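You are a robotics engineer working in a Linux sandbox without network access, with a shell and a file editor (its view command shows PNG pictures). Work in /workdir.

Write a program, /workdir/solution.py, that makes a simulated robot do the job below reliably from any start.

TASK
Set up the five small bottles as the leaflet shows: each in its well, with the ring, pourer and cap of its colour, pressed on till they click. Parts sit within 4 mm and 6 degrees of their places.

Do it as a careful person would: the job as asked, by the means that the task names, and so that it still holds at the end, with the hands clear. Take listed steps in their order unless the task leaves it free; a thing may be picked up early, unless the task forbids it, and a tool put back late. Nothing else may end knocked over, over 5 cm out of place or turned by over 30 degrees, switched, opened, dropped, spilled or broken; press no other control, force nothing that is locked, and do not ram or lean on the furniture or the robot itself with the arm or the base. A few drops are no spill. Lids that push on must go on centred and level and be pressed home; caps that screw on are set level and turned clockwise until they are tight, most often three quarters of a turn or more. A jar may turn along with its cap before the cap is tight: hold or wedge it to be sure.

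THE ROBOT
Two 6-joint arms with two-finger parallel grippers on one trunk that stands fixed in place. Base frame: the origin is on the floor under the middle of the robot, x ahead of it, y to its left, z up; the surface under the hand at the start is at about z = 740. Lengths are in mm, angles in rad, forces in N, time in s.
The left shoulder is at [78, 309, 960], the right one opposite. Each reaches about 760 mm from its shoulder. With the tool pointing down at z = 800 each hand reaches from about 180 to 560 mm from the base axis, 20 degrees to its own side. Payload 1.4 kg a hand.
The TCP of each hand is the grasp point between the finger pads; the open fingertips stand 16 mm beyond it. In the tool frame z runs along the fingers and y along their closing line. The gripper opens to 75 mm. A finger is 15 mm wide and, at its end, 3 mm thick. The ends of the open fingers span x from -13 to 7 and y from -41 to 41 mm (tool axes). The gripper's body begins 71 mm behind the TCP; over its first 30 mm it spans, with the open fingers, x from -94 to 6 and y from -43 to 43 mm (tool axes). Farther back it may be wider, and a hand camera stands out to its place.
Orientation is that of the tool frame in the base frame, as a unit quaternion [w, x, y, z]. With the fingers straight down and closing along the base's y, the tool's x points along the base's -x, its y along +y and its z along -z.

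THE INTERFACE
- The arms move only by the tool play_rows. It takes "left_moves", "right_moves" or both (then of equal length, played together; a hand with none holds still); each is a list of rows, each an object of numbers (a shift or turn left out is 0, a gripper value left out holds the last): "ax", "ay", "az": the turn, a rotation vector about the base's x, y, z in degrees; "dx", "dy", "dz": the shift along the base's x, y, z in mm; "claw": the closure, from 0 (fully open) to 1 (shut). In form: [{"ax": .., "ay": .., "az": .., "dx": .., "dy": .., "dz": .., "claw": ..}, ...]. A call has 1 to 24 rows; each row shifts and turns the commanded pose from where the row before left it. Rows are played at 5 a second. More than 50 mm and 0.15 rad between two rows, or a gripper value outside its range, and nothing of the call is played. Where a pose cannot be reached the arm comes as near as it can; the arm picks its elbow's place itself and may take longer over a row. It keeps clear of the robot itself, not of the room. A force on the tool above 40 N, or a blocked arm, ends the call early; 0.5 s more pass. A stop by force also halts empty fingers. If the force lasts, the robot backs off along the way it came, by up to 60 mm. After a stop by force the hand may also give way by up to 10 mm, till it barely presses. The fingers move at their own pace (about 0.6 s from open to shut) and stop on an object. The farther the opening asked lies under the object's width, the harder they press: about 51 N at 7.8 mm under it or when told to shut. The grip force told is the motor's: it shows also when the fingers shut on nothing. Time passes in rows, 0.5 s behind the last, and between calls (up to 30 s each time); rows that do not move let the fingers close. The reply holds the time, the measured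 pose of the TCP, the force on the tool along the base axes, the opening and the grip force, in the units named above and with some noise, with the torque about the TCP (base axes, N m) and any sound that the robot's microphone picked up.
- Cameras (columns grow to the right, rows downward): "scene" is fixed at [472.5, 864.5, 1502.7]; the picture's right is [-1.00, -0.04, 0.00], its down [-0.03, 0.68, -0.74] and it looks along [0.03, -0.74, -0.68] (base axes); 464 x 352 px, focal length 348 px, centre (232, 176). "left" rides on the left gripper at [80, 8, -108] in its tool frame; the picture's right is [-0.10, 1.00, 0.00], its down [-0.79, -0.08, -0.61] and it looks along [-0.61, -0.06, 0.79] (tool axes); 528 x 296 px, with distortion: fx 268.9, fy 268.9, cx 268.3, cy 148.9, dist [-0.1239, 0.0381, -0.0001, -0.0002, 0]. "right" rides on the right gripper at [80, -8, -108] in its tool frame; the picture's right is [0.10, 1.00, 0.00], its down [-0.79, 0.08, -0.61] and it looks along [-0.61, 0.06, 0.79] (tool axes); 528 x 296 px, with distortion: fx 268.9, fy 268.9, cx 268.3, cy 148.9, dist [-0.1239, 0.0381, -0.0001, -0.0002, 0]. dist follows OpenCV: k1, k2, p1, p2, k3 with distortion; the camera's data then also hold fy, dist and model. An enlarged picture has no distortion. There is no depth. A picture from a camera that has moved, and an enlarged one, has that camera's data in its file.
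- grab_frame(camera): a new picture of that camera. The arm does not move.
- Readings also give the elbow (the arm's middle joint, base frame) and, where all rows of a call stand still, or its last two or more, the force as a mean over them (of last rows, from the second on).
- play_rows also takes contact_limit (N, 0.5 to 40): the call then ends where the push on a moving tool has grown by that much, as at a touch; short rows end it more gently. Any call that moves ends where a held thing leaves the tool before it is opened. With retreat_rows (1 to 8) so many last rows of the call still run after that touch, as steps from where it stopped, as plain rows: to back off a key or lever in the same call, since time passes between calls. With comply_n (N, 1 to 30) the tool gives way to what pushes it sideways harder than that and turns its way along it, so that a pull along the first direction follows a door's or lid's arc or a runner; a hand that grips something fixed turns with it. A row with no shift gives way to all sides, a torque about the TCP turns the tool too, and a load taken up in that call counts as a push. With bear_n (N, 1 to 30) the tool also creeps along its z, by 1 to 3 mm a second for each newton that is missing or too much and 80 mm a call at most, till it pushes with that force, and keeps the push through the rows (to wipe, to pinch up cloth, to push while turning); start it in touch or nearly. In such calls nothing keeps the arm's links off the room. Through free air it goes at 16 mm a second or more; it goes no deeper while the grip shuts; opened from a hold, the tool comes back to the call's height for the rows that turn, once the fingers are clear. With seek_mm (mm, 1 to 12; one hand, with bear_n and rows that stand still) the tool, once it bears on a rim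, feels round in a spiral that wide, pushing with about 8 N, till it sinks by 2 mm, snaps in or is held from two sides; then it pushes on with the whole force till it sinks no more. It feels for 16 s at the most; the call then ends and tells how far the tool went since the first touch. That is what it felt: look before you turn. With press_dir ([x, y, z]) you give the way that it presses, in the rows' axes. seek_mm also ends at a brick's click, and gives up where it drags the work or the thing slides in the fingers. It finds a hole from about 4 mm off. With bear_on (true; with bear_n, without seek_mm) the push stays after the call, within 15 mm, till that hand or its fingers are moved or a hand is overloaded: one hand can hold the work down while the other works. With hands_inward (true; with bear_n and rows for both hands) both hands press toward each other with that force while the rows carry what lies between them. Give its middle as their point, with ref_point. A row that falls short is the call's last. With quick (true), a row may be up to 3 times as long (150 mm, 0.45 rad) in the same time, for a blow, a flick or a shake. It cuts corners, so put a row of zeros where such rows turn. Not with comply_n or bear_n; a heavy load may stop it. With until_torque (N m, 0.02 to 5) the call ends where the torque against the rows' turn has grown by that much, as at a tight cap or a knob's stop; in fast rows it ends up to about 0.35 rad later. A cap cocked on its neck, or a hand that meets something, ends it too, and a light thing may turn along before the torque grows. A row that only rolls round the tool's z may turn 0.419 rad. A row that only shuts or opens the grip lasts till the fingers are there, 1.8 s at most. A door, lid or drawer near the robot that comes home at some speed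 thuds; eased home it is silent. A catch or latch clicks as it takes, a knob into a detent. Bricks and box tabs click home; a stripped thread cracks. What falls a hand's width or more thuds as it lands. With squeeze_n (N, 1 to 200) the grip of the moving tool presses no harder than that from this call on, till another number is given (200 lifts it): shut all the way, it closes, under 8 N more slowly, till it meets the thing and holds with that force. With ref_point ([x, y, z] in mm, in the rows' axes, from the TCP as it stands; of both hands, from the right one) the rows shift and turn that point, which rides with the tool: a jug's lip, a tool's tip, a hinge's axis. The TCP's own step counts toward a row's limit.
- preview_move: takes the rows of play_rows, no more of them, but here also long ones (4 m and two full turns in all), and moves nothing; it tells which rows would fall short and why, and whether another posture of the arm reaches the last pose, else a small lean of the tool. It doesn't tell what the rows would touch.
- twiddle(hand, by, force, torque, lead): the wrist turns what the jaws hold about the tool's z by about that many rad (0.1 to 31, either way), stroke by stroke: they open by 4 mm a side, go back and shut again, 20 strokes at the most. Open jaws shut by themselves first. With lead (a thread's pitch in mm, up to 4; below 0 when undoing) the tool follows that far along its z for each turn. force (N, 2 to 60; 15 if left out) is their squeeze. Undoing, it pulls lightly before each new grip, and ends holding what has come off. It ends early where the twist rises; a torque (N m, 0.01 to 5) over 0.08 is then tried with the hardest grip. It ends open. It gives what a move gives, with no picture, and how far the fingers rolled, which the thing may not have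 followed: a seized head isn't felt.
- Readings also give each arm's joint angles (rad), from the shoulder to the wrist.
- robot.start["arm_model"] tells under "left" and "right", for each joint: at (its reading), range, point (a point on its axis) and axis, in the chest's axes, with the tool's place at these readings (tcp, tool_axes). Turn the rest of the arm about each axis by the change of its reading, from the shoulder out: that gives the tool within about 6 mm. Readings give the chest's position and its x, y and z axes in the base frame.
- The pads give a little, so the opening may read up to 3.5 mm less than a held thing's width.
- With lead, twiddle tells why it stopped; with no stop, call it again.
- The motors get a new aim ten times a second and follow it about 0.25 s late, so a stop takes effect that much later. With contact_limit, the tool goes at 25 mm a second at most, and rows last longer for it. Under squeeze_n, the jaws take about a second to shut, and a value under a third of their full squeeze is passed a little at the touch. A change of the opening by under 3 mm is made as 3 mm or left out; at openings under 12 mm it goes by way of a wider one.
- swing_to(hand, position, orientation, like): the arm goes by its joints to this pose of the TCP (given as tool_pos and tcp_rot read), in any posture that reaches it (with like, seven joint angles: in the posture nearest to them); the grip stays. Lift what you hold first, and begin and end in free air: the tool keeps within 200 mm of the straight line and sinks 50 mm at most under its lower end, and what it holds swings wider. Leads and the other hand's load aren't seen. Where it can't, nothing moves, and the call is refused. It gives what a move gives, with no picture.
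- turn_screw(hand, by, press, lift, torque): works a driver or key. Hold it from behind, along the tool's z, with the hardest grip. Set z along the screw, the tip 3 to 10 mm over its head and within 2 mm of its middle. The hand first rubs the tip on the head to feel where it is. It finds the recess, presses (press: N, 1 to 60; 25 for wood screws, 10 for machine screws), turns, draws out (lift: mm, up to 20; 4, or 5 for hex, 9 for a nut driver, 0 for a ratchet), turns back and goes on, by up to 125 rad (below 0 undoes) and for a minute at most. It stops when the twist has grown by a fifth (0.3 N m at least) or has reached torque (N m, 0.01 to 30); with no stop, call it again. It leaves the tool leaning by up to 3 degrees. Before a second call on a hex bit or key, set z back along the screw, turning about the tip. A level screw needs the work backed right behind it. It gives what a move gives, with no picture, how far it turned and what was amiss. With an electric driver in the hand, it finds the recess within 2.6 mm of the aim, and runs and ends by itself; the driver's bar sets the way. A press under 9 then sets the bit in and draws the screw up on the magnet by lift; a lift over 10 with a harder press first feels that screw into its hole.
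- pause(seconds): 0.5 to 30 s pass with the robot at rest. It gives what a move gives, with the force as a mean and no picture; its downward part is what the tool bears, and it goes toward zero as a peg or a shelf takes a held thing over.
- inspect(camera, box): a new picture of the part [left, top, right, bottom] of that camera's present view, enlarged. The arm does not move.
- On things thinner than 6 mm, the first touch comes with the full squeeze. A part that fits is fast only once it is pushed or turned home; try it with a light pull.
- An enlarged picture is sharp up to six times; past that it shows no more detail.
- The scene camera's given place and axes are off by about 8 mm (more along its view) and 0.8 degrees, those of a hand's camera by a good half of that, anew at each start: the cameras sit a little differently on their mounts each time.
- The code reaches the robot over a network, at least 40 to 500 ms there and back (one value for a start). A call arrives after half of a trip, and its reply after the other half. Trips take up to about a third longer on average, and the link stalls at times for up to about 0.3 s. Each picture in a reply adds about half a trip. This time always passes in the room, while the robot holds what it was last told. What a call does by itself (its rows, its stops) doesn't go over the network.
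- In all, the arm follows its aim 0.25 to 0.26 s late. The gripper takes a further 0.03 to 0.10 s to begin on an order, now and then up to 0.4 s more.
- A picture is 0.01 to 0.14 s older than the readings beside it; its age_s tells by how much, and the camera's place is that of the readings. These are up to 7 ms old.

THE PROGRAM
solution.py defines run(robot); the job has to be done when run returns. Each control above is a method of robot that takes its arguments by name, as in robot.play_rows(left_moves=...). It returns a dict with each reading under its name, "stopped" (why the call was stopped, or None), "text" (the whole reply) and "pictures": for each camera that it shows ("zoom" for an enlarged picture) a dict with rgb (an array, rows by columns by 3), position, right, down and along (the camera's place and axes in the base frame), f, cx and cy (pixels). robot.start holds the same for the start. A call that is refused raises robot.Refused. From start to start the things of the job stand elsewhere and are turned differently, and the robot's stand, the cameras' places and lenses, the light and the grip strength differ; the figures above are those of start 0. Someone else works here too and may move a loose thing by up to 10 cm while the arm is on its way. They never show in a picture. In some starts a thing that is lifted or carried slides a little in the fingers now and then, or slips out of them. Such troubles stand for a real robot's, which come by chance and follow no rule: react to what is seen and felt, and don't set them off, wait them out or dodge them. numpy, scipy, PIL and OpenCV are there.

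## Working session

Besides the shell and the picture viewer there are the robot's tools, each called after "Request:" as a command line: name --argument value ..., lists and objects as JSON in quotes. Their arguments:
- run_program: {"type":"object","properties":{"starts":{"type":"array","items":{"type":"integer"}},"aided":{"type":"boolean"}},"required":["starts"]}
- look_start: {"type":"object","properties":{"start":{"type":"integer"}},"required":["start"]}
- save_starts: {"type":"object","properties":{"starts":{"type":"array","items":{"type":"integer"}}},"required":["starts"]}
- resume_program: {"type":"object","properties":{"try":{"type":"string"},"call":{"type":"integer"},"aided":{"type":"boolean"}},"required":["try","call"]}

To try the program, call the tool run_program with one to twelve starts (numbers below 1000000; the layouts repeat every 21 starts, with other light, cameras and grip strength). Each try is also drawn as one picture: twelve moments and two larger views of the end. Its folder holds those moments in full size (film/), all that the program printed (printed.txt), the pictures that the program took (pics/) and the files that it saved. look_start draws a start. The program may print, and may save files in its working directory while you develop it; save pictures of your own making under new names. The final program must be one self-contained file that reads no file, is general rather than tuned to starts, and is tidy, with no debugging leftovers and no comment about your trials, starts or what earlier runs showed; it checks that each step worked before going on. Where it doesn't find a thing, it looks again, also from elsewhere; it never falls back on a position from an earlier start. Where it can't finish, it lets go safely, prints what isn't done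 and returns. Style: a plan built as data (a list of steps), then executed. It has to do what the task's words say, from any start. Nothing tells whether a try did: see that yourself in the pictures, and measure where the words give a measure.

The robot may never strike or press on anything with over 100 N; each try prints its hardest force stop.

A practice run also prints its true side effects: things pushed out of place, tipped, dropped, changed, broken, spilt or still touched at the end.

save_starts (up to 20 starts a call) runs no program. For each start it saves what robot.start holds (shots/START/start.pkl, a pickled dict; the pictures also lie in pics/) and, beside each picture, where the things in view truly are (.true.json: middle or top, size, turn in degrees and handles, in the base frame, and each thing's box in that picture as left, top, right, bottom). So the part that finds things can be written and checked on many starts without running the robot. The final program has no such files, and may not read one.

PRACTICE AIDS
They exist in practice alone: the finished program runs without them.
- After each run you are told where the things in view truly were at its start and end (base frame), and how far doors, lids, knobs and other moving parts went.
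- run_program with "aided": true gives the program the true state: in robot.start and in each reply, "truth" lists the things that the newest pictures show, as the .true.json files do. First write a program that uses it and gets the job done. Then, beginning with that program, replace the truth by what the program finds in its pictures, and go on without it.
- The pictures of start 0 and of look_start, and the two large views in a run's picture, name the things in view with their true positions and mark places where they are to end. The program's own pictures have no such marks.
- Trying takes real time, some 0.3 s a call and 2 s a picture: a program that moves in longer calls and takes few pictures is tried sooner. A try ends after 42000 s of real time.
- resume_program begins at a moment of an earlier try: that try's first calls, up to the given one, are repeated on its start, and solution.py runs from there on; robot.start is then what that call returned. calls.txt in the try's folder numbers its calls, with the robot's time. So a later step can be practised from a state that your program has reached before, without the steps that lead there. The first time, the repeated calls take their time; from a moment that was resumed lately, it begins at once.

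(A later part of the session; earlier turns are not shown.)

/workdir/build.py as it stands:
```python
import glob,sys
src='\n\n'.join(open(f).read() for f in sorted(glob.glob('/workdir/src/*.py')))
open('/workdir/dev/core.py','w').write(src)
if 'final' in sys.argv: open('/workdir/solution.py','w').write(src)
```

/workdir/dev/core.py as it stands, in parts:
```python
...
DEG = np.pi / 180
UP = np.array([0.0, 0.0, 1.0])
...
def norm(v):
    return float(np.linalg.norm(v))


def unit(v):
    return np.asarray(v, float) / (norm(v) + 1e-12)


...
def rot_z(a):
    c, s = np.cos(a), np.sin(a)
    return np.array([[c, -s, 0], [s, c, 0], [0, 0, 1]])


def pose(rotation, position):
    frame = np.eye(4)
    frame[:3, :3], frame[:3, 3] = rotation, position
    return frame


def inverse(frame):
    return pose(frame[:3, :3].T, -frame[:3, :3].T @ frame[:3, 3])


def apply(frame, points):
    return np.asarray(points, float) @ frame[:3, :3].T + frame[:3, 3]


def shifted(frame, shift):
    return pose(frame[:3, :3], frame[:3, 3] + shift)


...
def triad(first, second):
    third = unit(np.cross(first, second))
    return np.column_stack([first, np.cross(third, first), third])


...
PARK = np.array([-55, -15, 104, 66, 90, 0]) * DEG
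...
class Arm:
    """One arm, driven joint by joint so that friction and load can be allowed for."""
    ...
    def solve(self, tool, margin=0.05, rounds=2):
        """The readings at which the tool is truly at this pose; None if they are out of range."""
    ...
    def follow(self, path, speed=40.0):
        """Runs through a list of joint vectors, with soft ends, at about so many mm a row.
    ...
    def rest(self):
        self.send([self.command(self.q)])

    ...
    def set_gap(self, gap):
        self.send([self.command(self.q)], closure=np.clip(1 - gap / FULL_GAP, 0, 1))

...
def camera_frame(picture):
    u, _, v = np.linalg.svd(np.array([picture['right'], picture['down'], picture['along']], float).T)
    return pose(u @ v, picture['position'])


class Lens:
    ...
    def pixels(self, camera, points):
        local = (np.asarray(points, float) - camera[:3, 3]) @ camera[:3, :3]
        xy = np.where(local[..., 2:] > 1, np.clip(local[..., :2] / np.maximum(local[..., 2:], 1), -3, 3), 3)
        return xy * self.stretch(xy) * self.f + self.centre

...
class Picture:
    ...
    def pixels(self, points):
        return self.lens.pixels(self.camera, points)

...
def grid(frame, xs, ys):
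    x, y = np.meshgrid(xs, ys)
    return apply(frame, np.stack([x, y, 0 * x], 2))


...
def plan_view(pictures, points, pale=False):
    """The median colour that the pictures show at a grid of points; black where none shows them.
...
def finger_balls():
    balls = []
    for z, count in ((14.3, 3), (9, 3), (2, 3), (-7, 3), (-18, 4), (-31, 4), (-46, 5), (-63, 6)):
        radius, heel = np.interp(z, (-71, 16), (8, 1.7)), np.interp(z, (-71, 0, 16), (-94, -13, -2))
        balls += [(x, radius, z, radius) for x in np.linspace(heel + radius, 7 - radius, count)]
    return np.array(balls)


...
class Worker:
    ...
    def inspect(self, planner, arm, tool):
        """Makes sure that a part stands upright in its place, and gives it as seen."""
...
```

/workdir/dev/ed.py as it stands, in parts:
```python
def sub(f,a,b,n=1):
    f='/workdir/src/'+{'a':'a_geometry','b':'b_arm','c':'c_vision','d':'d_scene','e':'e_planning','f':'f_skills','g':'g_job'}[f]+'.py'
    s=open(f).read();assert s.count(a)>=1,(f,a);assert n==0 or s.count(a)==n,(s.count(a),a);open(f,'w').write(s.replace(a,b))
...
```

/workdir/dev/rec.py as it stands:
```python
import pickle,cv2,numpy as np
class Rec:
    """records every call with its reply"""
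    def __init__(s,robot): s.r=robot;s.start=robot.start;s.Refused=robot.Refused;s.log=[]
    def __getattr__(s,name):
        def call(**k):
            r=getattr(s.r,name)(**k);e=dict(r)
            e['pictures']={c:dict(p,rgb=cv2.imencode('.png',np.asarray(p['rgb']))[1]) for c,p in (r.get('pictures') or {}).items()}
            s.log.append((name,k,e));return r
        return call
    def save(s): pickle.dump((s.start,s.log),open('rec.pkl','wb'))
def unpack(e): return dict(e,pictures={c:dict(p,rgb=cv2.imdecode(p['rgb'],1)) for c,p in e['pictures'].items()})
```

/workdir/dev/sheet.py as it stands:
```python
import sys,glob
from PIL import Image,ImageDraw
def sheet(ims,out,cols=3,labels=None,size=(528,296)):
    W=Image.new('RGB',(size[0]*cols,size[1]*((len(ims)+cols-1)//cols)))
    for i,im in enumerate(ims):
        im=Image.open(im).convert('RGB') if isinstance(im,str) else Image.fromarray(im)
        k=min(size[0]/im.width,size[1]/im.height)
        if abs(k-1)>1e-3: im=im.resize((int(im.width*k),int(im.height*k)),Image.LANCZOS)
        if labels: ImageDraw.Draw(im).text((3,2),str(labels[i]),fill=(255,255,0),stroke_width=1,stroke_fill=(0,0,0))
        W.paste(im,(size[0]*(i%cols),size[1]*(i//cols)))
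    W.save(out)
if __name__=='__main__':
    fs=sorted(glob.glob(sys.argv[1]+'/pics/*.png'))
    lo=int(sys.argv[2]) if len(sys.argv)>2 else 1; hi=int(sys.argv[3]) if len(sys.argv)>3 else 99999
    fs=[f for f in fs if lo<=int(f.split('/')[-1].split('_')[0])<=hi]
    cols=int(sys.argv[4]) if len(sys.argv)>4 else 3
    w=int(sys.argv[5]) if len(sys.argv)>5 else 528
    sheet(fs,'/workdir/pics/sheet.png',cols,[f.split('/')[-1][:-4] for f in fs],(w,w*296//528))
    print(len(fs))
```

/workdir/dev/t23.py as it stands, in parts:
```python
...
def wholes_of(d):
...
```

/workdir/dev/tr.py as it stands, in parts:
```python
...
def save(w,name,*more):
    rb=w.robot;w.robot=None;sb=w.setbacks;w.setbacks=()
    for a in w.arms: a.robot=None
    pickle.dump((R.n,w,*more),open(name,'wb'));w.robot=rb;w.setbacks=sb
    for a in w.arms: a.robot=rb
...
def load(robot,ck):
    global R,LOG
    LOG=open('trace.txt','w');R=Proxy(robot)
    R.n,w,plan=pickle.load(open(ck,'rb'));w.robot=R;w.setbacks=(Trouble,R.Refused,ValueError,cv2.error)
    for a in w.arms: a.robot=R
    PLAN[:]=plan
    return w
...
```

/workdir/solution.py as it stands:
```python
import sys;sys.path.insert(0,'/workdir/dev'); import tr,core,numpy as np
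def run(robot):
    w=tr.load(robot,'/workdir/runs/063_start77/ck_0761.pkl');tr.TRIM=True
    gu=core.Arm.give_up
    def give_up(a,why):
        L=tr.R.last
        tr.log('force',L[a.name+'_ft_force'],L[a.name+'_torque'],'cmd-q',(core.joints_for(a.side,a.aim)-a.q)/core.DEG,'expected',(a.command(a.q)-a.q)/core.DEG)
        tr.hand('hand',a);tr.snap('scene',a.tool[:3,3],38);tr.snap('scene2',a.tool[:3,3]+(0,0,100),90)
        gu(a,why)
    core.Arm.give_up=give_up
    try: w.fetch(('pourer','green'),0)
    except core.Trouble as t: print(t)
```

```bash
cd /workdir/dev && cat ed.py && python3 - <<'EOF'
from ed import *
sub('e','''    for z, count in ((14.3, 3), (9, 3), (2, 3), (-7, 3), (-18, 4), (-31, 4), (-46, 5), (-63, 6)):
''','''    for z, count in ((14.3, 3), (9, 3), (2, 3), (-2.5, 1), (-7, 3), (-12.5, 1), (-18, 4), (-24.5, 1), (-31, 4),
                     (-36, 1), (-41, 1), (-46, 5), (-52, 1), (-57, 1), (-63, 6)):
''')
EOF
cd .. && python3 build.py && cd dev && python3 t34.py | grep -v "   part"; cat t16.py; cat /tmp/cks.txt | tr ' ' '\n' | wc -l
```

```text
def sub(f,a,b,n=1):
    f='/workdir/src/'+{'a':'a_geometry','b':'b_arm','c':'c_vision','d':'d_scene','e':'e_planning','f':'f_skills','g':'g_job'}[f]+'.py'
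    s=open(f).read();assert s.count(a)>=1,(f,a);assert n==0 or s.count(a)==n,(s.count(a),a);open(f,'w').write(s.replace(a,b))
def span(f,a,b,new):
    f='/workdir/src/'+{'a':'a_geometry','b':'b_arm','c':'c_vision','d':'d_scene','e':'e_planning','f':'f_skills','g':'g_job'}[f]+'.py'
    s=open(f).read();assert s.count(a)==1,(s.count(a),a);i=s.index(a);j=len(s) if b is None else s.index(b,i+1);open(f,'w').write(s[:i]+new+s[j:])
== 062_start71 601 right tool [ 229.8 -255.1  764.8] z axis [-13.1  54.3 -82.9] y axis [ 97.8  -6.5 -19.8]
   6.2 table ball [-1.3 21.7 14.3  1.8] at [ 249.  -249.8  748. ]
   12.4 trunk ball [-79. -28. -86.  15.] at [ 201.  -366.1  800.4]
   31.5 block ball [ 4.8 22.1  9.   2.2] at [140.6 -50.6 -12.5]
== 062_start72 552 right tool [ 213.9 -236.3  766.5] z axis [-22.8 -32.9 -91.6] y axis [-97.   16.2  18.3]
   2.5 block ball [-36.3 -18.8 -24.5   4.6] at [123.7 -28.1   4.6]
   8.2 table ball [ -1.3 -16.   14.3   1.8] at [ 226.3 -242.4  750. ]
   15.3 trunk ball [  1.  38. -76.   5.] at [ 194.3 -206.1  843.5]
== 062_start72 568 right tool [ 213.1 -233.9  766.5] z axis [-22.2 -31.4 -92.3] y axis [-97.1  15.6  18. ]
   3.3 block ball [-36.3 -18.8 -24.5   4.6] at [121.6 -29.7   5.4]
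   8.1 table ball [ -1.3 -16.   14.3   1.8] at [ 225.6 -239.6  749.9]
   13.9 trunk ball [  1.  38. -76.   5.] at [ 192.9 -205.   843.8]
== 062_start73 671 left tool [405.5 406.  769.5] z axis [-25.7 -42.5 -86.8] y axis [-68.1  71.7 -14.9]
   11.4 table ball [-1.3 21.7 14.3  1.8] at [388.  416.2 753.2]
   13.9 ('pourer', 'purple') ball [-77.5  27.3 -63.    7.4] at [456.2 495.2 783.5]
   21.2 rack ball [-59.3 -26.1 -46.    6.2] at [-198.   -84.7   19.3]
== 063_start77 777 right tool [254.9  14.2 764. ] z axis [-44.7  13.8 -88.4] y axis [33.9 94.1 -2.5]
   7.3 block ball [-53.9 -19.9 -41.    5.8] at [-130.7  -19.7    7.5]
   8.5 table ball [-1.3 15.9 14.3  1.8] at [255.   30.6 750.3]
   12.8 ('bottle', 'green') ball link4 at [413.2  20.1 877.9]
== 063_start80 1099 left tool [630.2 247.6 763.6] z axis [ 24.8 -72.8 -63.9] y axis [95.  31.3  1.3]
   1.9 rack ball [ -1.3 -22.7  14.3   1.8] at [-193.8   21.5  -10.8]
   8.3 table ball [  5.2 -22.7  14.3   1.8] at [611.2 233.3 750.2]
   15.9 ears ball [  4.3 -23.6   2.    2.7] at [-204.2   13.6   -7.3]
== 063_start105 708 left tool [607.1 160.5 932. ] z axis [ 47.  -32.2 -82.2] y axis [56.6 82.4  0.1]
   16.6 ('bottle', 'red') ball [  5.2 -20.9  14.3   1.8] at [598.5 141.1 917.3]
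   28.0 ('ring', 'red') ball [  5.2 -20.9  14.3   1.8] at [598.5 141.1 917.3]
   29.3 ('pourer', 'orange') ball [  2.8  23.2 -18.    4.2] at [609.9 186.7 945.2]
# offline planning test
from off import *
def desc(h): return 'none' if not h else '%s %4d%s c%.1f gap%.0f'%(h.arm.name[0].upper(),h.grip.slant,'e' if h.grip.endwise else '',h.cost,h.gap)
for i in sys.argv[1:]:
    S=pickle.load(open(i,'rb'))[1].scene;S.failures=Counter();S.lost={};S.missed=defaultdict(list);t0=time.time()
    Wk=Worker.__new__(Worker);Wk.scene=S;A=[];Wk.move_aside=A.append;[Wk.make_way(k) for k in PARTS[5:] if k in S.things];plan=[Step(1,'aside',k) for k in A]+[s for s in make_plan() if s.action=='fit'];print('==',i,'%.1fs'%(time.time()-t0));bad=[];PR=[]
    for st in plan:
        k=st.key
        if st.action=='check': continue
        if k in S.things:
            f=S.things[k];t0=time.time();aside=st.action!='fit';P=Planner(S,k,aside);d=Hold(np.inf) if aside else P.direct(f);r=None
            if d.cost>RELAY_COST: r=P.relay(f)
            h=d if r is None or d.cost<r.cost+RELAY_COST else r;t1=time.time();extra=''
            if h:
                a=h.arm;a.gap=75
                try:
                    q=P.viewing(a,f,h.tool);a.q=PARK.copy();p=S.space().route(a,q);extra='view %.0f'%(np.abs(q-a.solve(h.tool)).max()/DEG)
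                except Trouble as e: extra=str(e)
            if not h: g=P.dragging(f);extra='DRAG %.1f'%g.cost+(' tilt %.0f %s'%(angle(g.tool[:3,2],-UP)/DEG,g.tool[:3,3]-f.middle) if g else '')
            if aside or h.cost>3.5 or 'view' not in extra: print(st.action[:4],'%-7s %-7s'%k,'r',[int(norm((f.origin-arm_foot(s))[:2])) for s in(1,-1)],'rack',apply(inverse(S.rack),f.middle)[:2].round(),'az %4.0f'%(heading(f.axis)/DEG),'| direct',desc(d),'| relay',desc(r) if r is not None else '-',extra,'%.1f+%.1fs'%(t1-t0,time.time()-t1))
            if aside:
                if h: S.things[k]=P.staging(h.arm,h.grip.held,h.grip.width)[1]
                continue
            if SEATS[k[0]].width: PR.append(desc(P.pressing(P.place))[:-6])
        S.things[k]=S.place(k);S.fitted.add(k)
    print('press',PR[5:])
17
```

```bash
cd /workdir/dev && cat t23.py; cat off.py; ls /tmp/rec*.pkl /tmp/scene*.pkl; ls ../runs/064_start77 ../runs/063_start77 | head -70
```

```text
# table map check from a run's survey pictures: t23.py run...
import sys,glob,json,pickle
from core import *
import core
from PIL import Image
np.set_printoptions(precision=1,suppress=True,linewidth=200)
def wholes_of(d):
    n,w,plan=pickle.load(open(sorted(glob.glob(d+'/ck_*'))[0],'rb'))
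    pics=[p for p in sorted(glob.glob(d+'/pics/*.png'),key=lambda f:int(f.split('/')[-1].split('_')[0])) if not p.split('/')[-1].startswith('000_')]
    out=[]
    for arm in w.arms:
        for f in [p for p in pics if p.endswith(arm.name+'.png')][:12]:
            j=json.load(open(f[:-4]+'.json'));j['rgb']=np.array(Image.open(f).convert('RGB'))
            arm.q=arm.reading=joints_for(arm.side,camera_frame(j)@inverse(arm.mount));arm.weight=0
            p=Picture.__new__(Picture);p.arm=arm;p.raw=j['rgb'];p.lens=Lens(j);p.viewpoint=Viewpoint(arm,j);p.develop();out.append(p)
        balance(out[-12:]);[p.develop() for p in out]
    return w,out
if __name__=='__main__':
    tiles=[]
    for r in sys.argv[1:]:
        w,P=wholes_of('/workdir/runs/'+r)
        points = grid(pose(np.eye(3), (0, 0, TABLE)), np.arange(100, 900, 5.0), np.arange(-800, 900, 5.0))
        im=np.clip(plan_view(P,points),0,255).astype(np.uint8).copy()
        try: T=find_table(P,w.scene.things.values())
        except TypeError: T=find_table(P)
        m=np.zeros(im.shape[:2],np.uint8)
        for x,y,e in T: m[int((y+800)/5):int((y+800)/5)+3,int((x-100)/5):int((x-100)/5)+3]=1
        im[(m>0)^ndimage.binary_erosion(m)]=(255,0,0)
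        im=np.ascontiguousarray(im[::-1].transpose(1,0,2)[::-1]);cv2.putText(im,r[-2:],(5,20),0,0.7,(0,255,255));tiles.append(im)
        S=w.scene;sr,rk=find_rack(P);sb,bl=find_block(P);sl,lf=find_leaflet(P,rk);print(r,'rack %.2f'%sr,rk[:2,3]-S.rack[:2,3],'block %.2f'%sb,bl[:2,3]-S.block[:2,3],'leaflet %.2f'%sl,apply(inverse(rk),lf[:3,3])[:2],lf[:2,3]-S.leaflet[:2,3],'%.0f'%((heading(lf[:3,0])-heading(S.leaflet[:3,0]))/DEG))
    while len(tiles)%4: tiles.append(tiles[0]*0)
    Image.fromarray(np.vstack([np.hstack(tiles[i:i+4]) for i in range(0,len(tiles),4)])).save('/workdir/pics/sheet.png')
import sys;sys.path.insert(0,'/workdir/dev')
from core import *
import pickle,glob,json,time
from rec import unpack
from sheet import sheet
np.set_printoptions(precision=2,suppress=True,linewidth=200)
NAMES=dict(zip(('vodka','schnapps','puree','cordial','syrup'),COLOURS))
def key(n):
    w=n.split()
    return (w[-1],NAMES[w[1]] if w[-1]=='bottle' else w[0])
def truth(i):
    T={}
    for f in glob.glob(f'/workdir/shots/{i%21}/pics/*.true.json'):
        for t in json.load(open(f))['things']:
            if t['name'].split()[-1] in SHAPES: T[key(t['name'])]=t
    return T
class Play:
    """serves recorded pictures: set .at to index of a grab_frame; inspect gives the best matching recorded zoom"""
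    def __init__(s,run):
        s.start,s.log=pickle.load(open(run+'/rec.pkl','rb'))
    def grab_frame(s,camera): return unpack(s.log[s.at][2])
    def zooms(s):
        k=s.at+1
        while k<len(s.log) and s.log[k][0]=='inspect': yield k;k+=1
    def inspect(s,camera,box):
        k=s.force if s.force is not None else min(s.zooms(),key=lambda k:np.abs(np.array(s.log[k][1]['box'])-box).sum())
        return unpack(s.log[k][2])
    force=None
    def views(s,A):
        for k,(n,kw,r) in enumerate(s.log):
            if n=='play_rows':
                for a in A.values(): a.read(r)
            if n=='grab_frame': s.at=k;yield A[kw['camera']]
RUNS={int(r.split('start')[1]):r for r in glob.glob('/workdir/runs/03[12]_start*')}
def load(run):
    rb=Play(run);A={h:Arm(rb,h) for h in SIDES}
    for h,a in A.items():
        box=zoom_box(a.lens,a.lens.pixels(a.mount,[(7,-39,15),(7,39,15)]),1.2).astype(int).tolist();P=[]
        for k,(n,kw,r) in enumerate(rb.log):
            if n=='play_rows': a.read(r)
            if n=='inspect' and kw['camera']==h and kw['box']==box and a.gap>50: rb.force=k;P.append(Picture(a,box))
        locate_camera(a,P)
    rb.force=None
    return rb,A
def crop(p,m,f,size=260):
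    l,tp,ww,hh=cv2.boundingRect(m);r=max(ww,hh)*.62+4;c=np.array([l+ww/2,tp+hh/2]);k=size/2/r
    u=np.stack(np.meshgrid(np.arange(size),np.arange(size)),2)/k+c-r
    im=np.clip(p.sample(u,(p.raw*p.arm.gains).astype(np.float32)),0,255).astype(np.uint8).copy()
    if f is not None:
        mm=np.concatenate([outside(f.kind,p.camera,f.origin,f.axis,p.lens.rays(x))[0]<0 for x in np.array_split(u.reshape(-1,2),14)]).reshape(size,size).astype(np.uint8)
        cv2.drawContours(im,cv2.findContours(mm,cv2.RETR_LIST,cv2.CHAIN_APPROX_NONE)[0],-1,(0,255,255),1)
    rays=p.outline(m)[0]
    for x in (rays*p.lens.stretch(rays)*p.lens.f+p.lens.centre-c+r)*k: cv2.circle(im,tuple(x.round().astype(int).tolist()),1,(255,255,0),-1)
    return im
def calibrated(i):
    A,S,W=pickle.load(open(f'/tmp/rec{i}.pkl','rb'));G=[s for s in S if s.score>.8]

    M=calibrate(list(A.values()),G)
    for w in W: w.develop()
    return A,S,W,M
/tmp/rec0.pkl
/tmp/rec1.pkl
/tmp/rec10.pkl
/tmp/rec12.pkl
/tmp/rec14.pkl
/tmp/rec17.pkl
/tmp/rec5.pkl
/tmp/rec7.pkl
/tmp/scene0.pkl
/tmp/scene1.pkl
/tmp/scene10.pkl
/tmp/scene12.pkl
/tmp/scene14.pkl
/tmp/scene17.pkl
/tmp/scene5.pkl
/tmp/scene7.pkl
../runs/063_start77:
calls.txt
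ck_0163.pkl
ck_0190.pkl
ck_0227.pkl
ck_0258.pkl
ck_0292.pkl
ck_0323.pkl
ck_0354.pkl
ck_0358.pkl
ck_0362.pkl
ck_0366.pkl
ck_0370.pkl
ck_0374.pkl
ck_0407.pkl
ck_0440.pkl
ck_0469.pkl
ck_0503.pkl
ck_0535.pkl
ck_0590.pkl
ck_0646.pkl
ck_0761.pkl
ck_0836.pkl
ck_0908.pkl
ck_0951.pkl
ck_1002.pkl
ck_1050.pkl
ck_1099.pkl
ck_1148.pkl
ck_1153.pkl
ck_1157.pkl
ck_1161.pkl
ck_1165.pkl
ck_1169.pkl
film
film.png
pics
printed.txt
rf_0167_pourer.pkl
rf_0169_pourer.pkl
rf_0173_pourer.pkl
rf_0185_pourer.pkl
rf_0209_bottle.pkl
rf_0214_bottle.pkl
rf_0227_bottle.pkl
rf_0235_bottle.pkl
rf_0241_bottle.pkl
rf_0246_bottle.pkl
rf_0258_bottle.pkl
rf_0267_bottle.pkl
rf_0271_bottle.pkl
rf_0275_bottle.pkl
rf_0278_bottle.pkl
rf_0292_bottle.pkl
rf_0301_bottle.pkl
rf_0305_bottle.pkl
rf_0310_bottle.pkl
rf_0323_bottle.pkl
rf_0331_bottle.pkl
rf_0335_bottle.pkl
rf_0340_bottle.pkl
rf_0354_bottle.pkl
rf_0358_bottle.pkl
rf_0362_bottle.pkl
rf_0366_bottle.pkl
rf_0370_bottle.pkl
rf_0374_bottle.pkl
rf_0381_ring.pkl
rf_0386_ring.pkl
rf_0390_bottle.pkl
```

```bash
cd /workdir/dev && cat > t35.py <<'EOF'
from t23 import *
rows=[]
for r in ('063_start77','062_start72','063_start60'):
    w,P=wholes_of('/workdir/runs/'+r);S=w.scene;t=[]
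    for dz in (0,6):
        pts=grid(shifted(S.block,dz*UP),np.arange(-150,150,.5),np.arange(-50,50,.5))
        im=np.clip(plan_view(P,pts),0,255).astype(np.uint8).copy()
        cv2.rectangle(im,(60,52),(540,148),(0,0,255),1)
        for k in range(-2,3): cv2.circle(im,(300+92*k,100),18,(0,0,255),1)
        t.append(im)
    rows.append(np.hstack(t))
Image.fromarray(np.vstack(rows)).save('/workdir/pics/sheet.png')
EOF
python3 t35.py
```

```text
(no output)
```

View /workdir/pics/sheet.png

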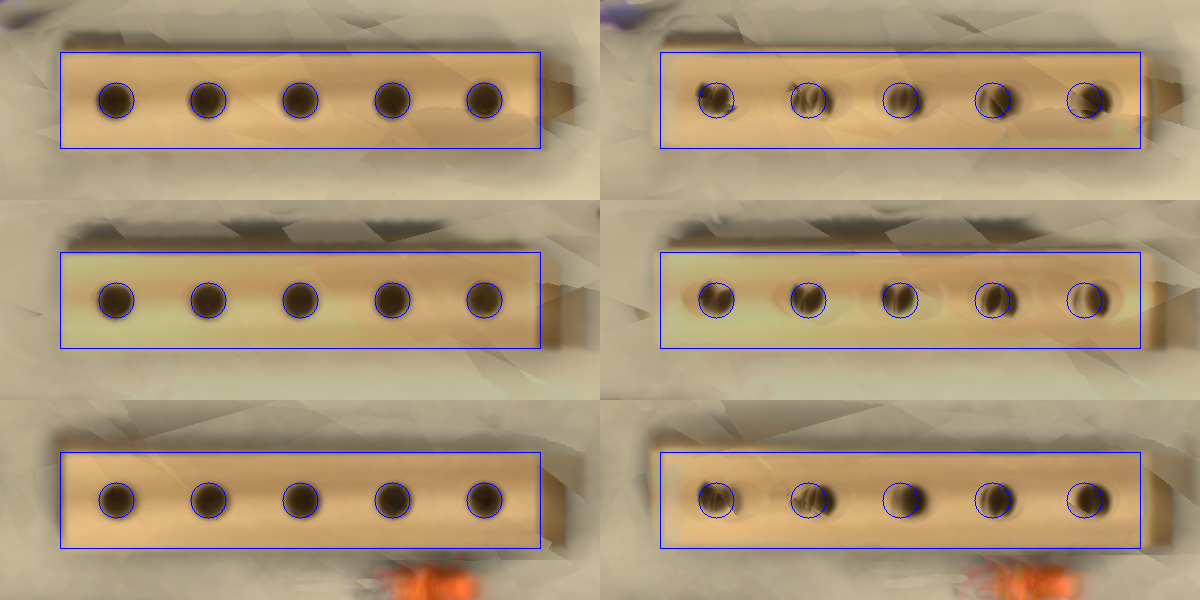

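```bash
cd /workdir && cat > solution.py <<'EOF'
import sys;sys.path.insert(0,'/workdir/dev')
from core import *
import pickle
from PIL import Image
def run(robot):
    arm=Arm(robot,'left');other=Arm(robot,'right');other.follow([PARK])
    arm.set_gap(40)
    cam=camera_frame(robot.start['pictures']['scene']);lens=Lens(robot.start['pictures']['scene'])
    at=np.array([520,470,1120.]);ray=unit(at-cam[:3,3]);z=unit(np.cross(np.cross(ray,(1,0.3,0)),ray))
    out=[]
    for name,roll in (('x',180),('y',90),('xy',135),('y2',-90)):
        R=triad(z,ray);R=np.column_stack([R[:,1],R[:,2],R[:,0]])@rot_z(roll*DEG)
        q=arm.solve(pose(R,at))
        print(name,None if q is None else (q/DEG).round())
        if q is None: continue
        arm.follow([q]);arm.rest()
        c=lens.pixels(cam,apply(arm.tool,(-30,0,-45)));h=np.array([58,44])
        zz=robot.inspect(camera='scene',box=[int(v) for v in np.r_[c-h,c+h]])['pictures']['zoom']
        out.append((name,arm.tool,arm.gap,zz))
    pickle.dump(out,open('fing.pkl','wb'))
EOF
```

```text
(no output)
```

Request:
run_program --starts '[0]'

```text
start 0: the program ran to its end; ended at 12 s after 8 calls; force stops 0; side effects: none; picture: runs/065_start0/film.png
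truly, at the start (base frame, mm): small vodka bottle middle [493.0, -267.0, 817.0], turned 54.0 degrees; orange neck ring middle [729.0, 266.0, 748.0], turned 53.0 degrees; small schnapps bottle middle [478.0, 210.0, 817.0], turned 88.0 degrees; red neck ring middle [790.0, 394.0, 748.0], turned -34.0 degrees; small puree bottle middle [563.0, -225.0, 817.0], turned 180.0 degrees; purple neck ring middle [382.0, 52.0, 748.0], turned -104.0 degrees; small cordial bottle middle [584.0, 357.0, 817.0], turned 92.0 degrees; green neck ring middle [443.0, 374.0, 748.0], turned -179.0 degrees; small syrup bottle middle [551.0, 459.0, 817.0], turned -14.0 degrees; blue neck ring middle [436.0, 114.0, 748.0], turned -150.0 degrees; orange pourer middle [269.0, -133.0, 752.0], turned 102.0 degrees; orange dust cap middle [728.0, 338.0, 749.0], turned 66.0 degrees; red pourer middle [337.0, -302.0, 753.0], turned 111.0 degrees; red dust cap middle [490.0, 65.0, 749.0], turned 176.0 degrees; purple pourer middle [499.0, -152.0, 753.0], turned -172.0 degrees; purple dust cap middle [452.0, 491.0, 749.0], turned 74.0 degrees
truly, at the end (base frame, mm): small vodka bottle middle [493.0, -267.0, 817.0], turned 54.0 degrees; orange neck ring middle [729.0, 266.0, 748.0], turned 53.0 degrees; small schnapps bottle middle [478.0, 210.0, 817.0], turned 88.0 degrees; red neck ring middle [790.0, 394.0, 748.0], turned -34.0 degrees; small puree bottle middle [563.0, -225.0, 817.0], turned 180.0 degrees; purple neck ring middle [382.0, 52.0, 748.0], turned -104.0 degrees; small cordial bottle middle [584.0, 357.0, 817.0], turned 92.0 degrees; green neck ring middle [443.0, 374.0, 748.0], turned -179.0 degrees; small syrup bottle middle [551.0, 459.0, 817.0], turned -14.0 degrees; blue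 neck ring middle [436.0, 114.0, 748.0], turned -150.0 degrees; orange dust cap middle [728.0, 338.0, 749.0], turned 66.0 degrees; red pourer middle [337.0, -302.0, 753.0], turned 111.0 degrees; red dust cap middle [490.0, 65.0, 749.0], turned 176.0 degrees; purple pourer middle [499.0, -152.0, 753.0], turned -172.0 degrees; purple dust cap middle [452.0, 491.0, 749.0], turned 74.0 degrees; green dust cap middle [337.0, 86.0, 749.0], turned 32.0 degrees
x None
y [-19.  -3. 118. -21.  83. -45.]
xy [-17.  -2. 125. -28.  85. -90.]
y2 None
```

```bash
cd /workdir/dev && cat > t36.py <<'EOF'
import sys,pickle;from core import *
from PIL import Image
out=pickle.load(open(sys.argv[1],'rb'));T=[]
for name,tool,gap,z in out:
    im=np.array(z['rgb']).copy();im=cv2.resize(im,None,fx=2,fy=2,interpolation=cv2.INTER_CUBIC);l=Lens(z);cam=camera_frame(z)
    im=np.clip(255*(im/255.)**0.6,0,255).astype(np.uint8);raw=im.copy()
    f=FINGER+(0,gap/2,0,0)
    for b in np.vstack([f,f*(1,-1,1,1)]):
        p=apply(tool,b[:3]);u=l.pixels(cam,p)*2;r=b[3]*l.f*2/((p-cam[:3,3])@cam[:3,2])
        cv2.circle(im,tuple(int(v) for v in u),int(r),(255,255,0),1)
    T.append(np.hstack([raw,im]));print(name,im.shape,l.f,inverse(tool)[:3,:3]@unit(tool[:3,3]-cam[:3,3]),norm(tool[:3,3]-cam[:3,3]))
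s=np.vstack(T);Image.fromarray(s).resize((s.shape[1]*3//4,s.shape[0]*3//4)).save('/workdir/pics/sheet.png')
EOF
python3 t36.py ../runs/065_start0/fing.pkl
```

```text
y (704, 928, 3) 1390.4 [ 0.00319556 -0.99995797  0.00859377] 554.8304911441513
xy (704, 928, 3) 1390.4 [-7.03640764e-01 -7.10555674e-01 -5.56249810e-04] 552.9141840137361
```

View /workdir/pics/sheet.png

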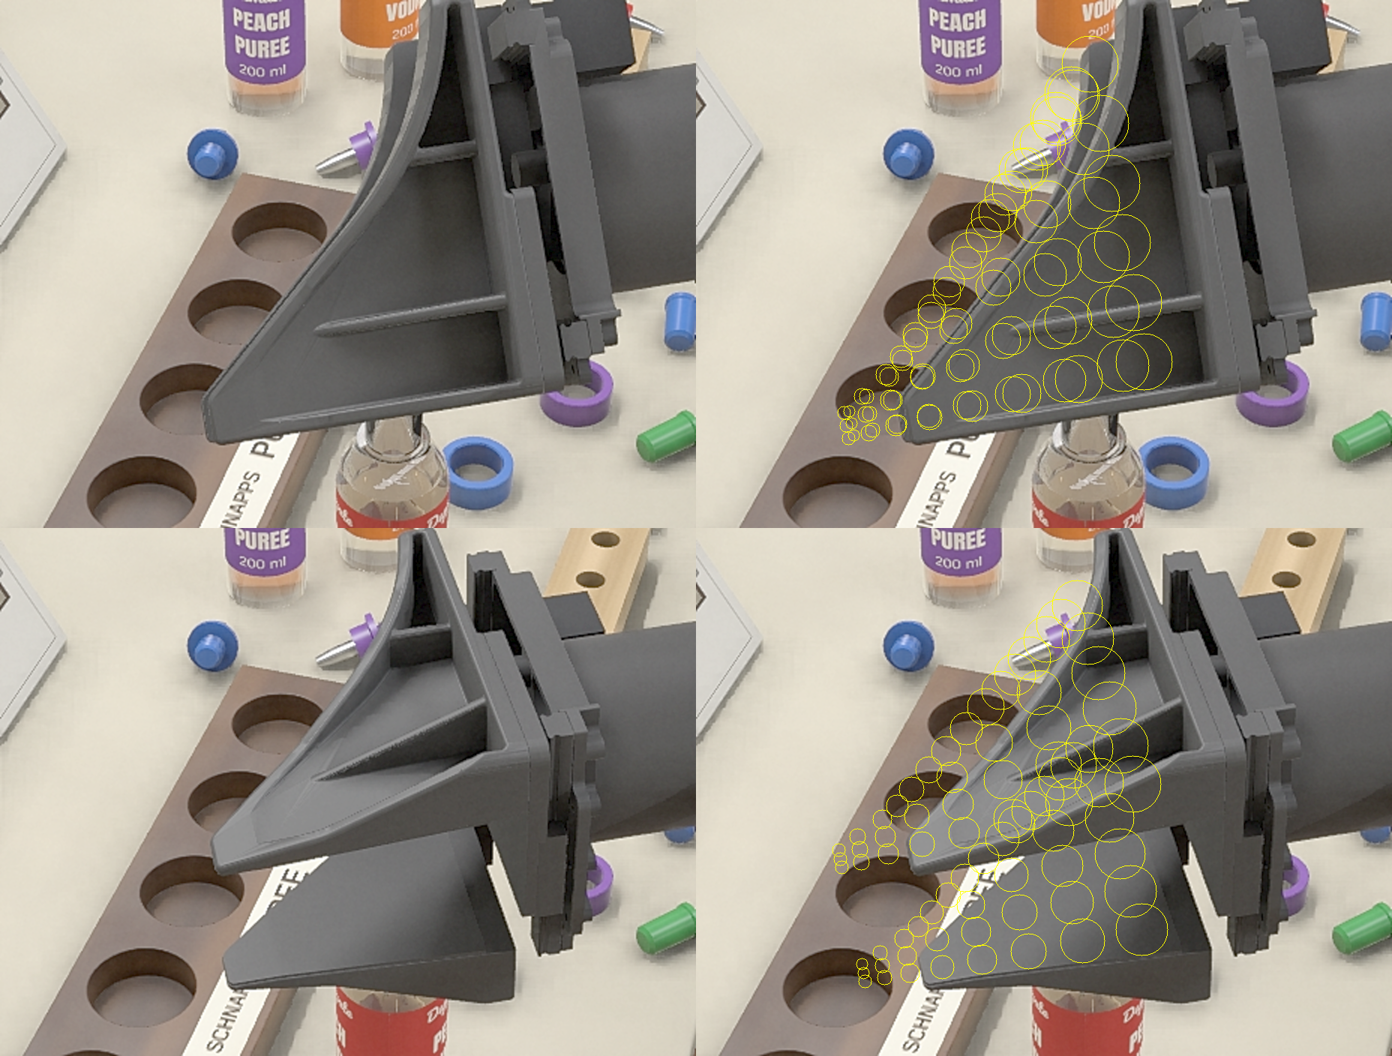

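```bash
cd /workdir/dev && nproc && for d in ../runs/062_* ../runs/063_*; do ls $d/ck_*.pkl | head -1; done > /tmp/cks2.txt && git status 2>/dev/null | head -1; cp -r /workdir/src /tmp/src_before_thick
python3 - <<'EOF'
from ed import *
sub('e','''    for z, count in ((14.3, 3), (9, 3), (2, 3), (-2.5, 1), (-7, 3), (-12.5, 1), (-18, 4), (-24.5, 1), (-31, 4),
                     (-36, 1), (-41, 1), (-46, 5), (-52, 1), (-57, 1), (-63, 6)):
''','''    for z, count in ((14.3, 3), (9, 3), (2, 3), (-7, 3), (-18, 4), (-31, 4), (-46, 5), (-63, 6)):
''')
EOF
cd .. && python3 build.py && cd dev && time (cat /tmp/cks2.txt | xargs -P 4 -I{} sh -c 'python3 t16.py {} > /tmp/old_$(basename $(dirname {})).txt 2>&1')
python3 - <<'EOF'
from ed import *
sub('e','''    for z, count in ((14.3, 3), (9, 3), (2, 3), (-7, 3), (-18, 4), (-31, 4), (-46, 5), (-63, 6)):
        radius, heel = np.interp(z, (-71, 16), (8, 1.7)), np.interp(z, (-71, 0, 16), (-94, -13, -2))
''','''    for z, count in ((14.3, 3), (9, 3), (2, 3), (-2.5, 1), (-7, 3), (-12.5, 1), (-18, 4), (-24.5, 1), (-31, 4),
                     (-38.5, 1), (-46, 5), (-54.5, 1), (-63, 6)):
        radius, heel = np.interp(z, (-50, 0, 16), (10, 2.9, 1.7)), np.interp(z, (-71, 0, 16), (-94, -13, -2))
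''')
EOF
cd .. && python3 build.py && cd dev && python3 t34.py | grep -v "   part"
```

```text
2
== 062_start71 601 right tool [ 229.8 -255.1  764.8] z axis [-13.1  54.3 -82.9] y axis [ 97.8  -6.5 -19.8]
   6.2 table ball [-1.3 21.7 14.3  1.8] at [ 249.  -249.8  748. ]
   12.4 trunk ball [-79. -28. -86.  15.] at [ 201.  -366.1  800.4]
   31.4 block ball [ 4.8 22.1  9.   2.2] at [140.6 -50.6 -12.5]
== 062_start72 552 right tool [ 213.9 -236.3  766.5] z axis [-22.8 -32.9 -91.6] y axis [-97.   16.2  18.3]
   1.0 block ball [-34.6 -20.6 -24.5   6.4] at [125.1 -26.1   4.9]
   8.2 table ball [ -1.3 -16.   14.3   1.8] at [ 226.3 -242.4  750. ]
   15.3 trunk ball [  1.  38. -76.   5.] at [ 194.3 -206.1  843.5]
== 062_start72 568 right tool [ 213.1 -233.9  766.5] z axis [-22.2 -31.4 -92.3] y axis [-97.1  15.6  18. ]
   1.0 block ball [-34.6 -20.6 -24.5   6.4] at [123.  -27.7   5.6]
   8.1 table ball [ -1.3 -16.   14.3   1.8] at [ 225.6 -239.6  749.9]
   13.9 trunk ball [  1.  38. -76.   5.] at [ 192.9 -205.   843.8]
== 062_start73 671 left tool [405.5 406.  769.5] z axis [-25.7 -42.5 -86.8] y axis [-68.1  71.7 -14.9]
   11.4 table ball [-1.3 21.7 14.3  1.8] at [388.  416.2 753.2]
   13.0 ('pourer', 'purple') ball [-74.9  29.9 -63.   10. ] at [452.7 495.6 784.3]
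   17.9 rack ball [-56.  -29.3 -46.    9.4] at [-194.   -83.7   21.3]
== 063_start77 777 right tool [254.9  14.2 764. ] z axis [-44.7  13.8 -88.4] y axis [33.9 94.1 -2.5]
   3.5 block ball [-48.6 -22.4 -38.5   8.4] at [-128.8  -25.8    7.9]
   8.5 table ball [-1.3 15.9 14.3  1.8] at [255.   30.6 750.3]
   12.8 ('bottle', 'green') ball link4 at [413.2  20.1 877.9]
== 063_start80 1099 left tool [630.2 247.6 763.6] z axis [ 24.8 -72.8 -63.9] y axis [95.  31.3  1.3]
   1.9 rack ball [ -1.3 -22.7  14.3   1.8] at [-193.8   21.5  -10.8]
   8.3 table ball [  5.2 -22.7  14.3   1.8] at [611.2 233.3 750.2]
   15.9 ears ball [  4.2 -23.6   2.    2.8] at [-204.2   13.6   -7.3]
== 063_start105 708 left tool [607.1 160.5 932. ] z axis [ 47.  -32.2 -82.2] y axis [56.6 82.4  0.1]
   16.6 ('bottle', 'red') ball [  5.2 -20.9  14.3   1.8] at [598.5 141.1 917.3]
   27.0 ('pourer', 'orange') ball [  1.5  24.5 -18.    5.5] at [611.5 187.2 946. ]
   28.0 ('ring', 'red') ball [  5.2 -20.9  14.3   1.8] at [598.5 141.1 917.3]
real	7m48.913s
user	15m24.180s
sys	0m1.625s
```

```bash
cd /workdir/dev; time (cat /tmp/cks2.txt | xargs -P 2 -I{} sh -c 'python3 t16.py {} > /tmp/new_$(basename $(dirname {})).txt 2>&1')
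```

```text
real	7m40.635s
user	14m46.493s
sys	0m1.625s
```

```bash
cd /tmp && for k in old new; do echo $k; cat ${k}_06*.txt | grep -c "^asid"; cat ${k}_06*.txt | grep -c DRAG; cat ${k}_06*.txt | grep -c "DRAG inf"; cat ${k}_06*.txt | grep -c "^fit"; cat ${k}_06*.txt | grep -c Traceback;  done; python3 - <<'EOF'
import glob,re
for f in sorted(glob.glob('/tmp/old_06*.txt')):
    def rd(f): return {l[:21]:re.sub(r'\d+\.\d\+\d+\.\ds','',l.strip()) for l in open(f) if l.startswith(('fit','asid'))}
    a,b=rd(f),rd(f.replace('old','new'))
    for k in b:
        cs=lambda l:min([float(x) for x in re.findall(r' c(\d+\.\d)',l)] or [99])
        if k not in a and cs(b[k])>4.5 or k in a and abs(cs(a[k])-cs(b[k]))>1: print(f[9:-4],'\n  ',a.get(k),'\n  ',b[k])
EOF
grep -h DRAG new_06*.txt | cut -c1-200; grep -h "^press" new_06*.txt | grep -c "''"
```

```text
old
14
4
0
27
0
new
14
4
0
31
0
062_start68 
   fit pourer  red     r [637, 335] rack [459. -39.] az  144 | direct R   90 c4.0 gap40 | relay - view 16  
   fit pourer  red     r [637, 335] rack [459. -39.] az  144 | direct R   90 c4.4 gap40 | relay R -108 c2.6 gap34 view 16 
063_start77 
   fit pourer  purple  r [366, 388] rack [ 122. -192.] az -127 | direct L   81 c3.8 gap40 | relay - view 29  
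   fit pourer  purple  r [366, 388] rack [ 122. -192.] az -127 | direct L   81 c4.7 gap33 | relay R -108 c1.2 gap34 view 29 
asid ring    orange  r [680, 885] rack [-217.   95.] az  173 | direct none | relay none DRAG 4.3 tilt 38 [-9.96 -2.03 12.61] 0.2+1.5s
fit ring    orange  r [680, 885] rack [-217.   95.] az  173 | direct none | relay none DRAG 9.0 tilt 44 [-16.97   6.78  13.25] 0.3+7.2s
fit ring    red     r [747, 1016] rack [-355.  122.] az   29 | direct none | relay none DRAG 4.7 tilt 63 [-14.46   0.67   7.26] 0.2+0.3s
fit ring    red     r [745, 1014] rack [-355.  120.] az   60 | direct none | relay none DRAG 4.7 tilt 63 [-14.46   0.68   7.26] 0.2+0.3s
0
```

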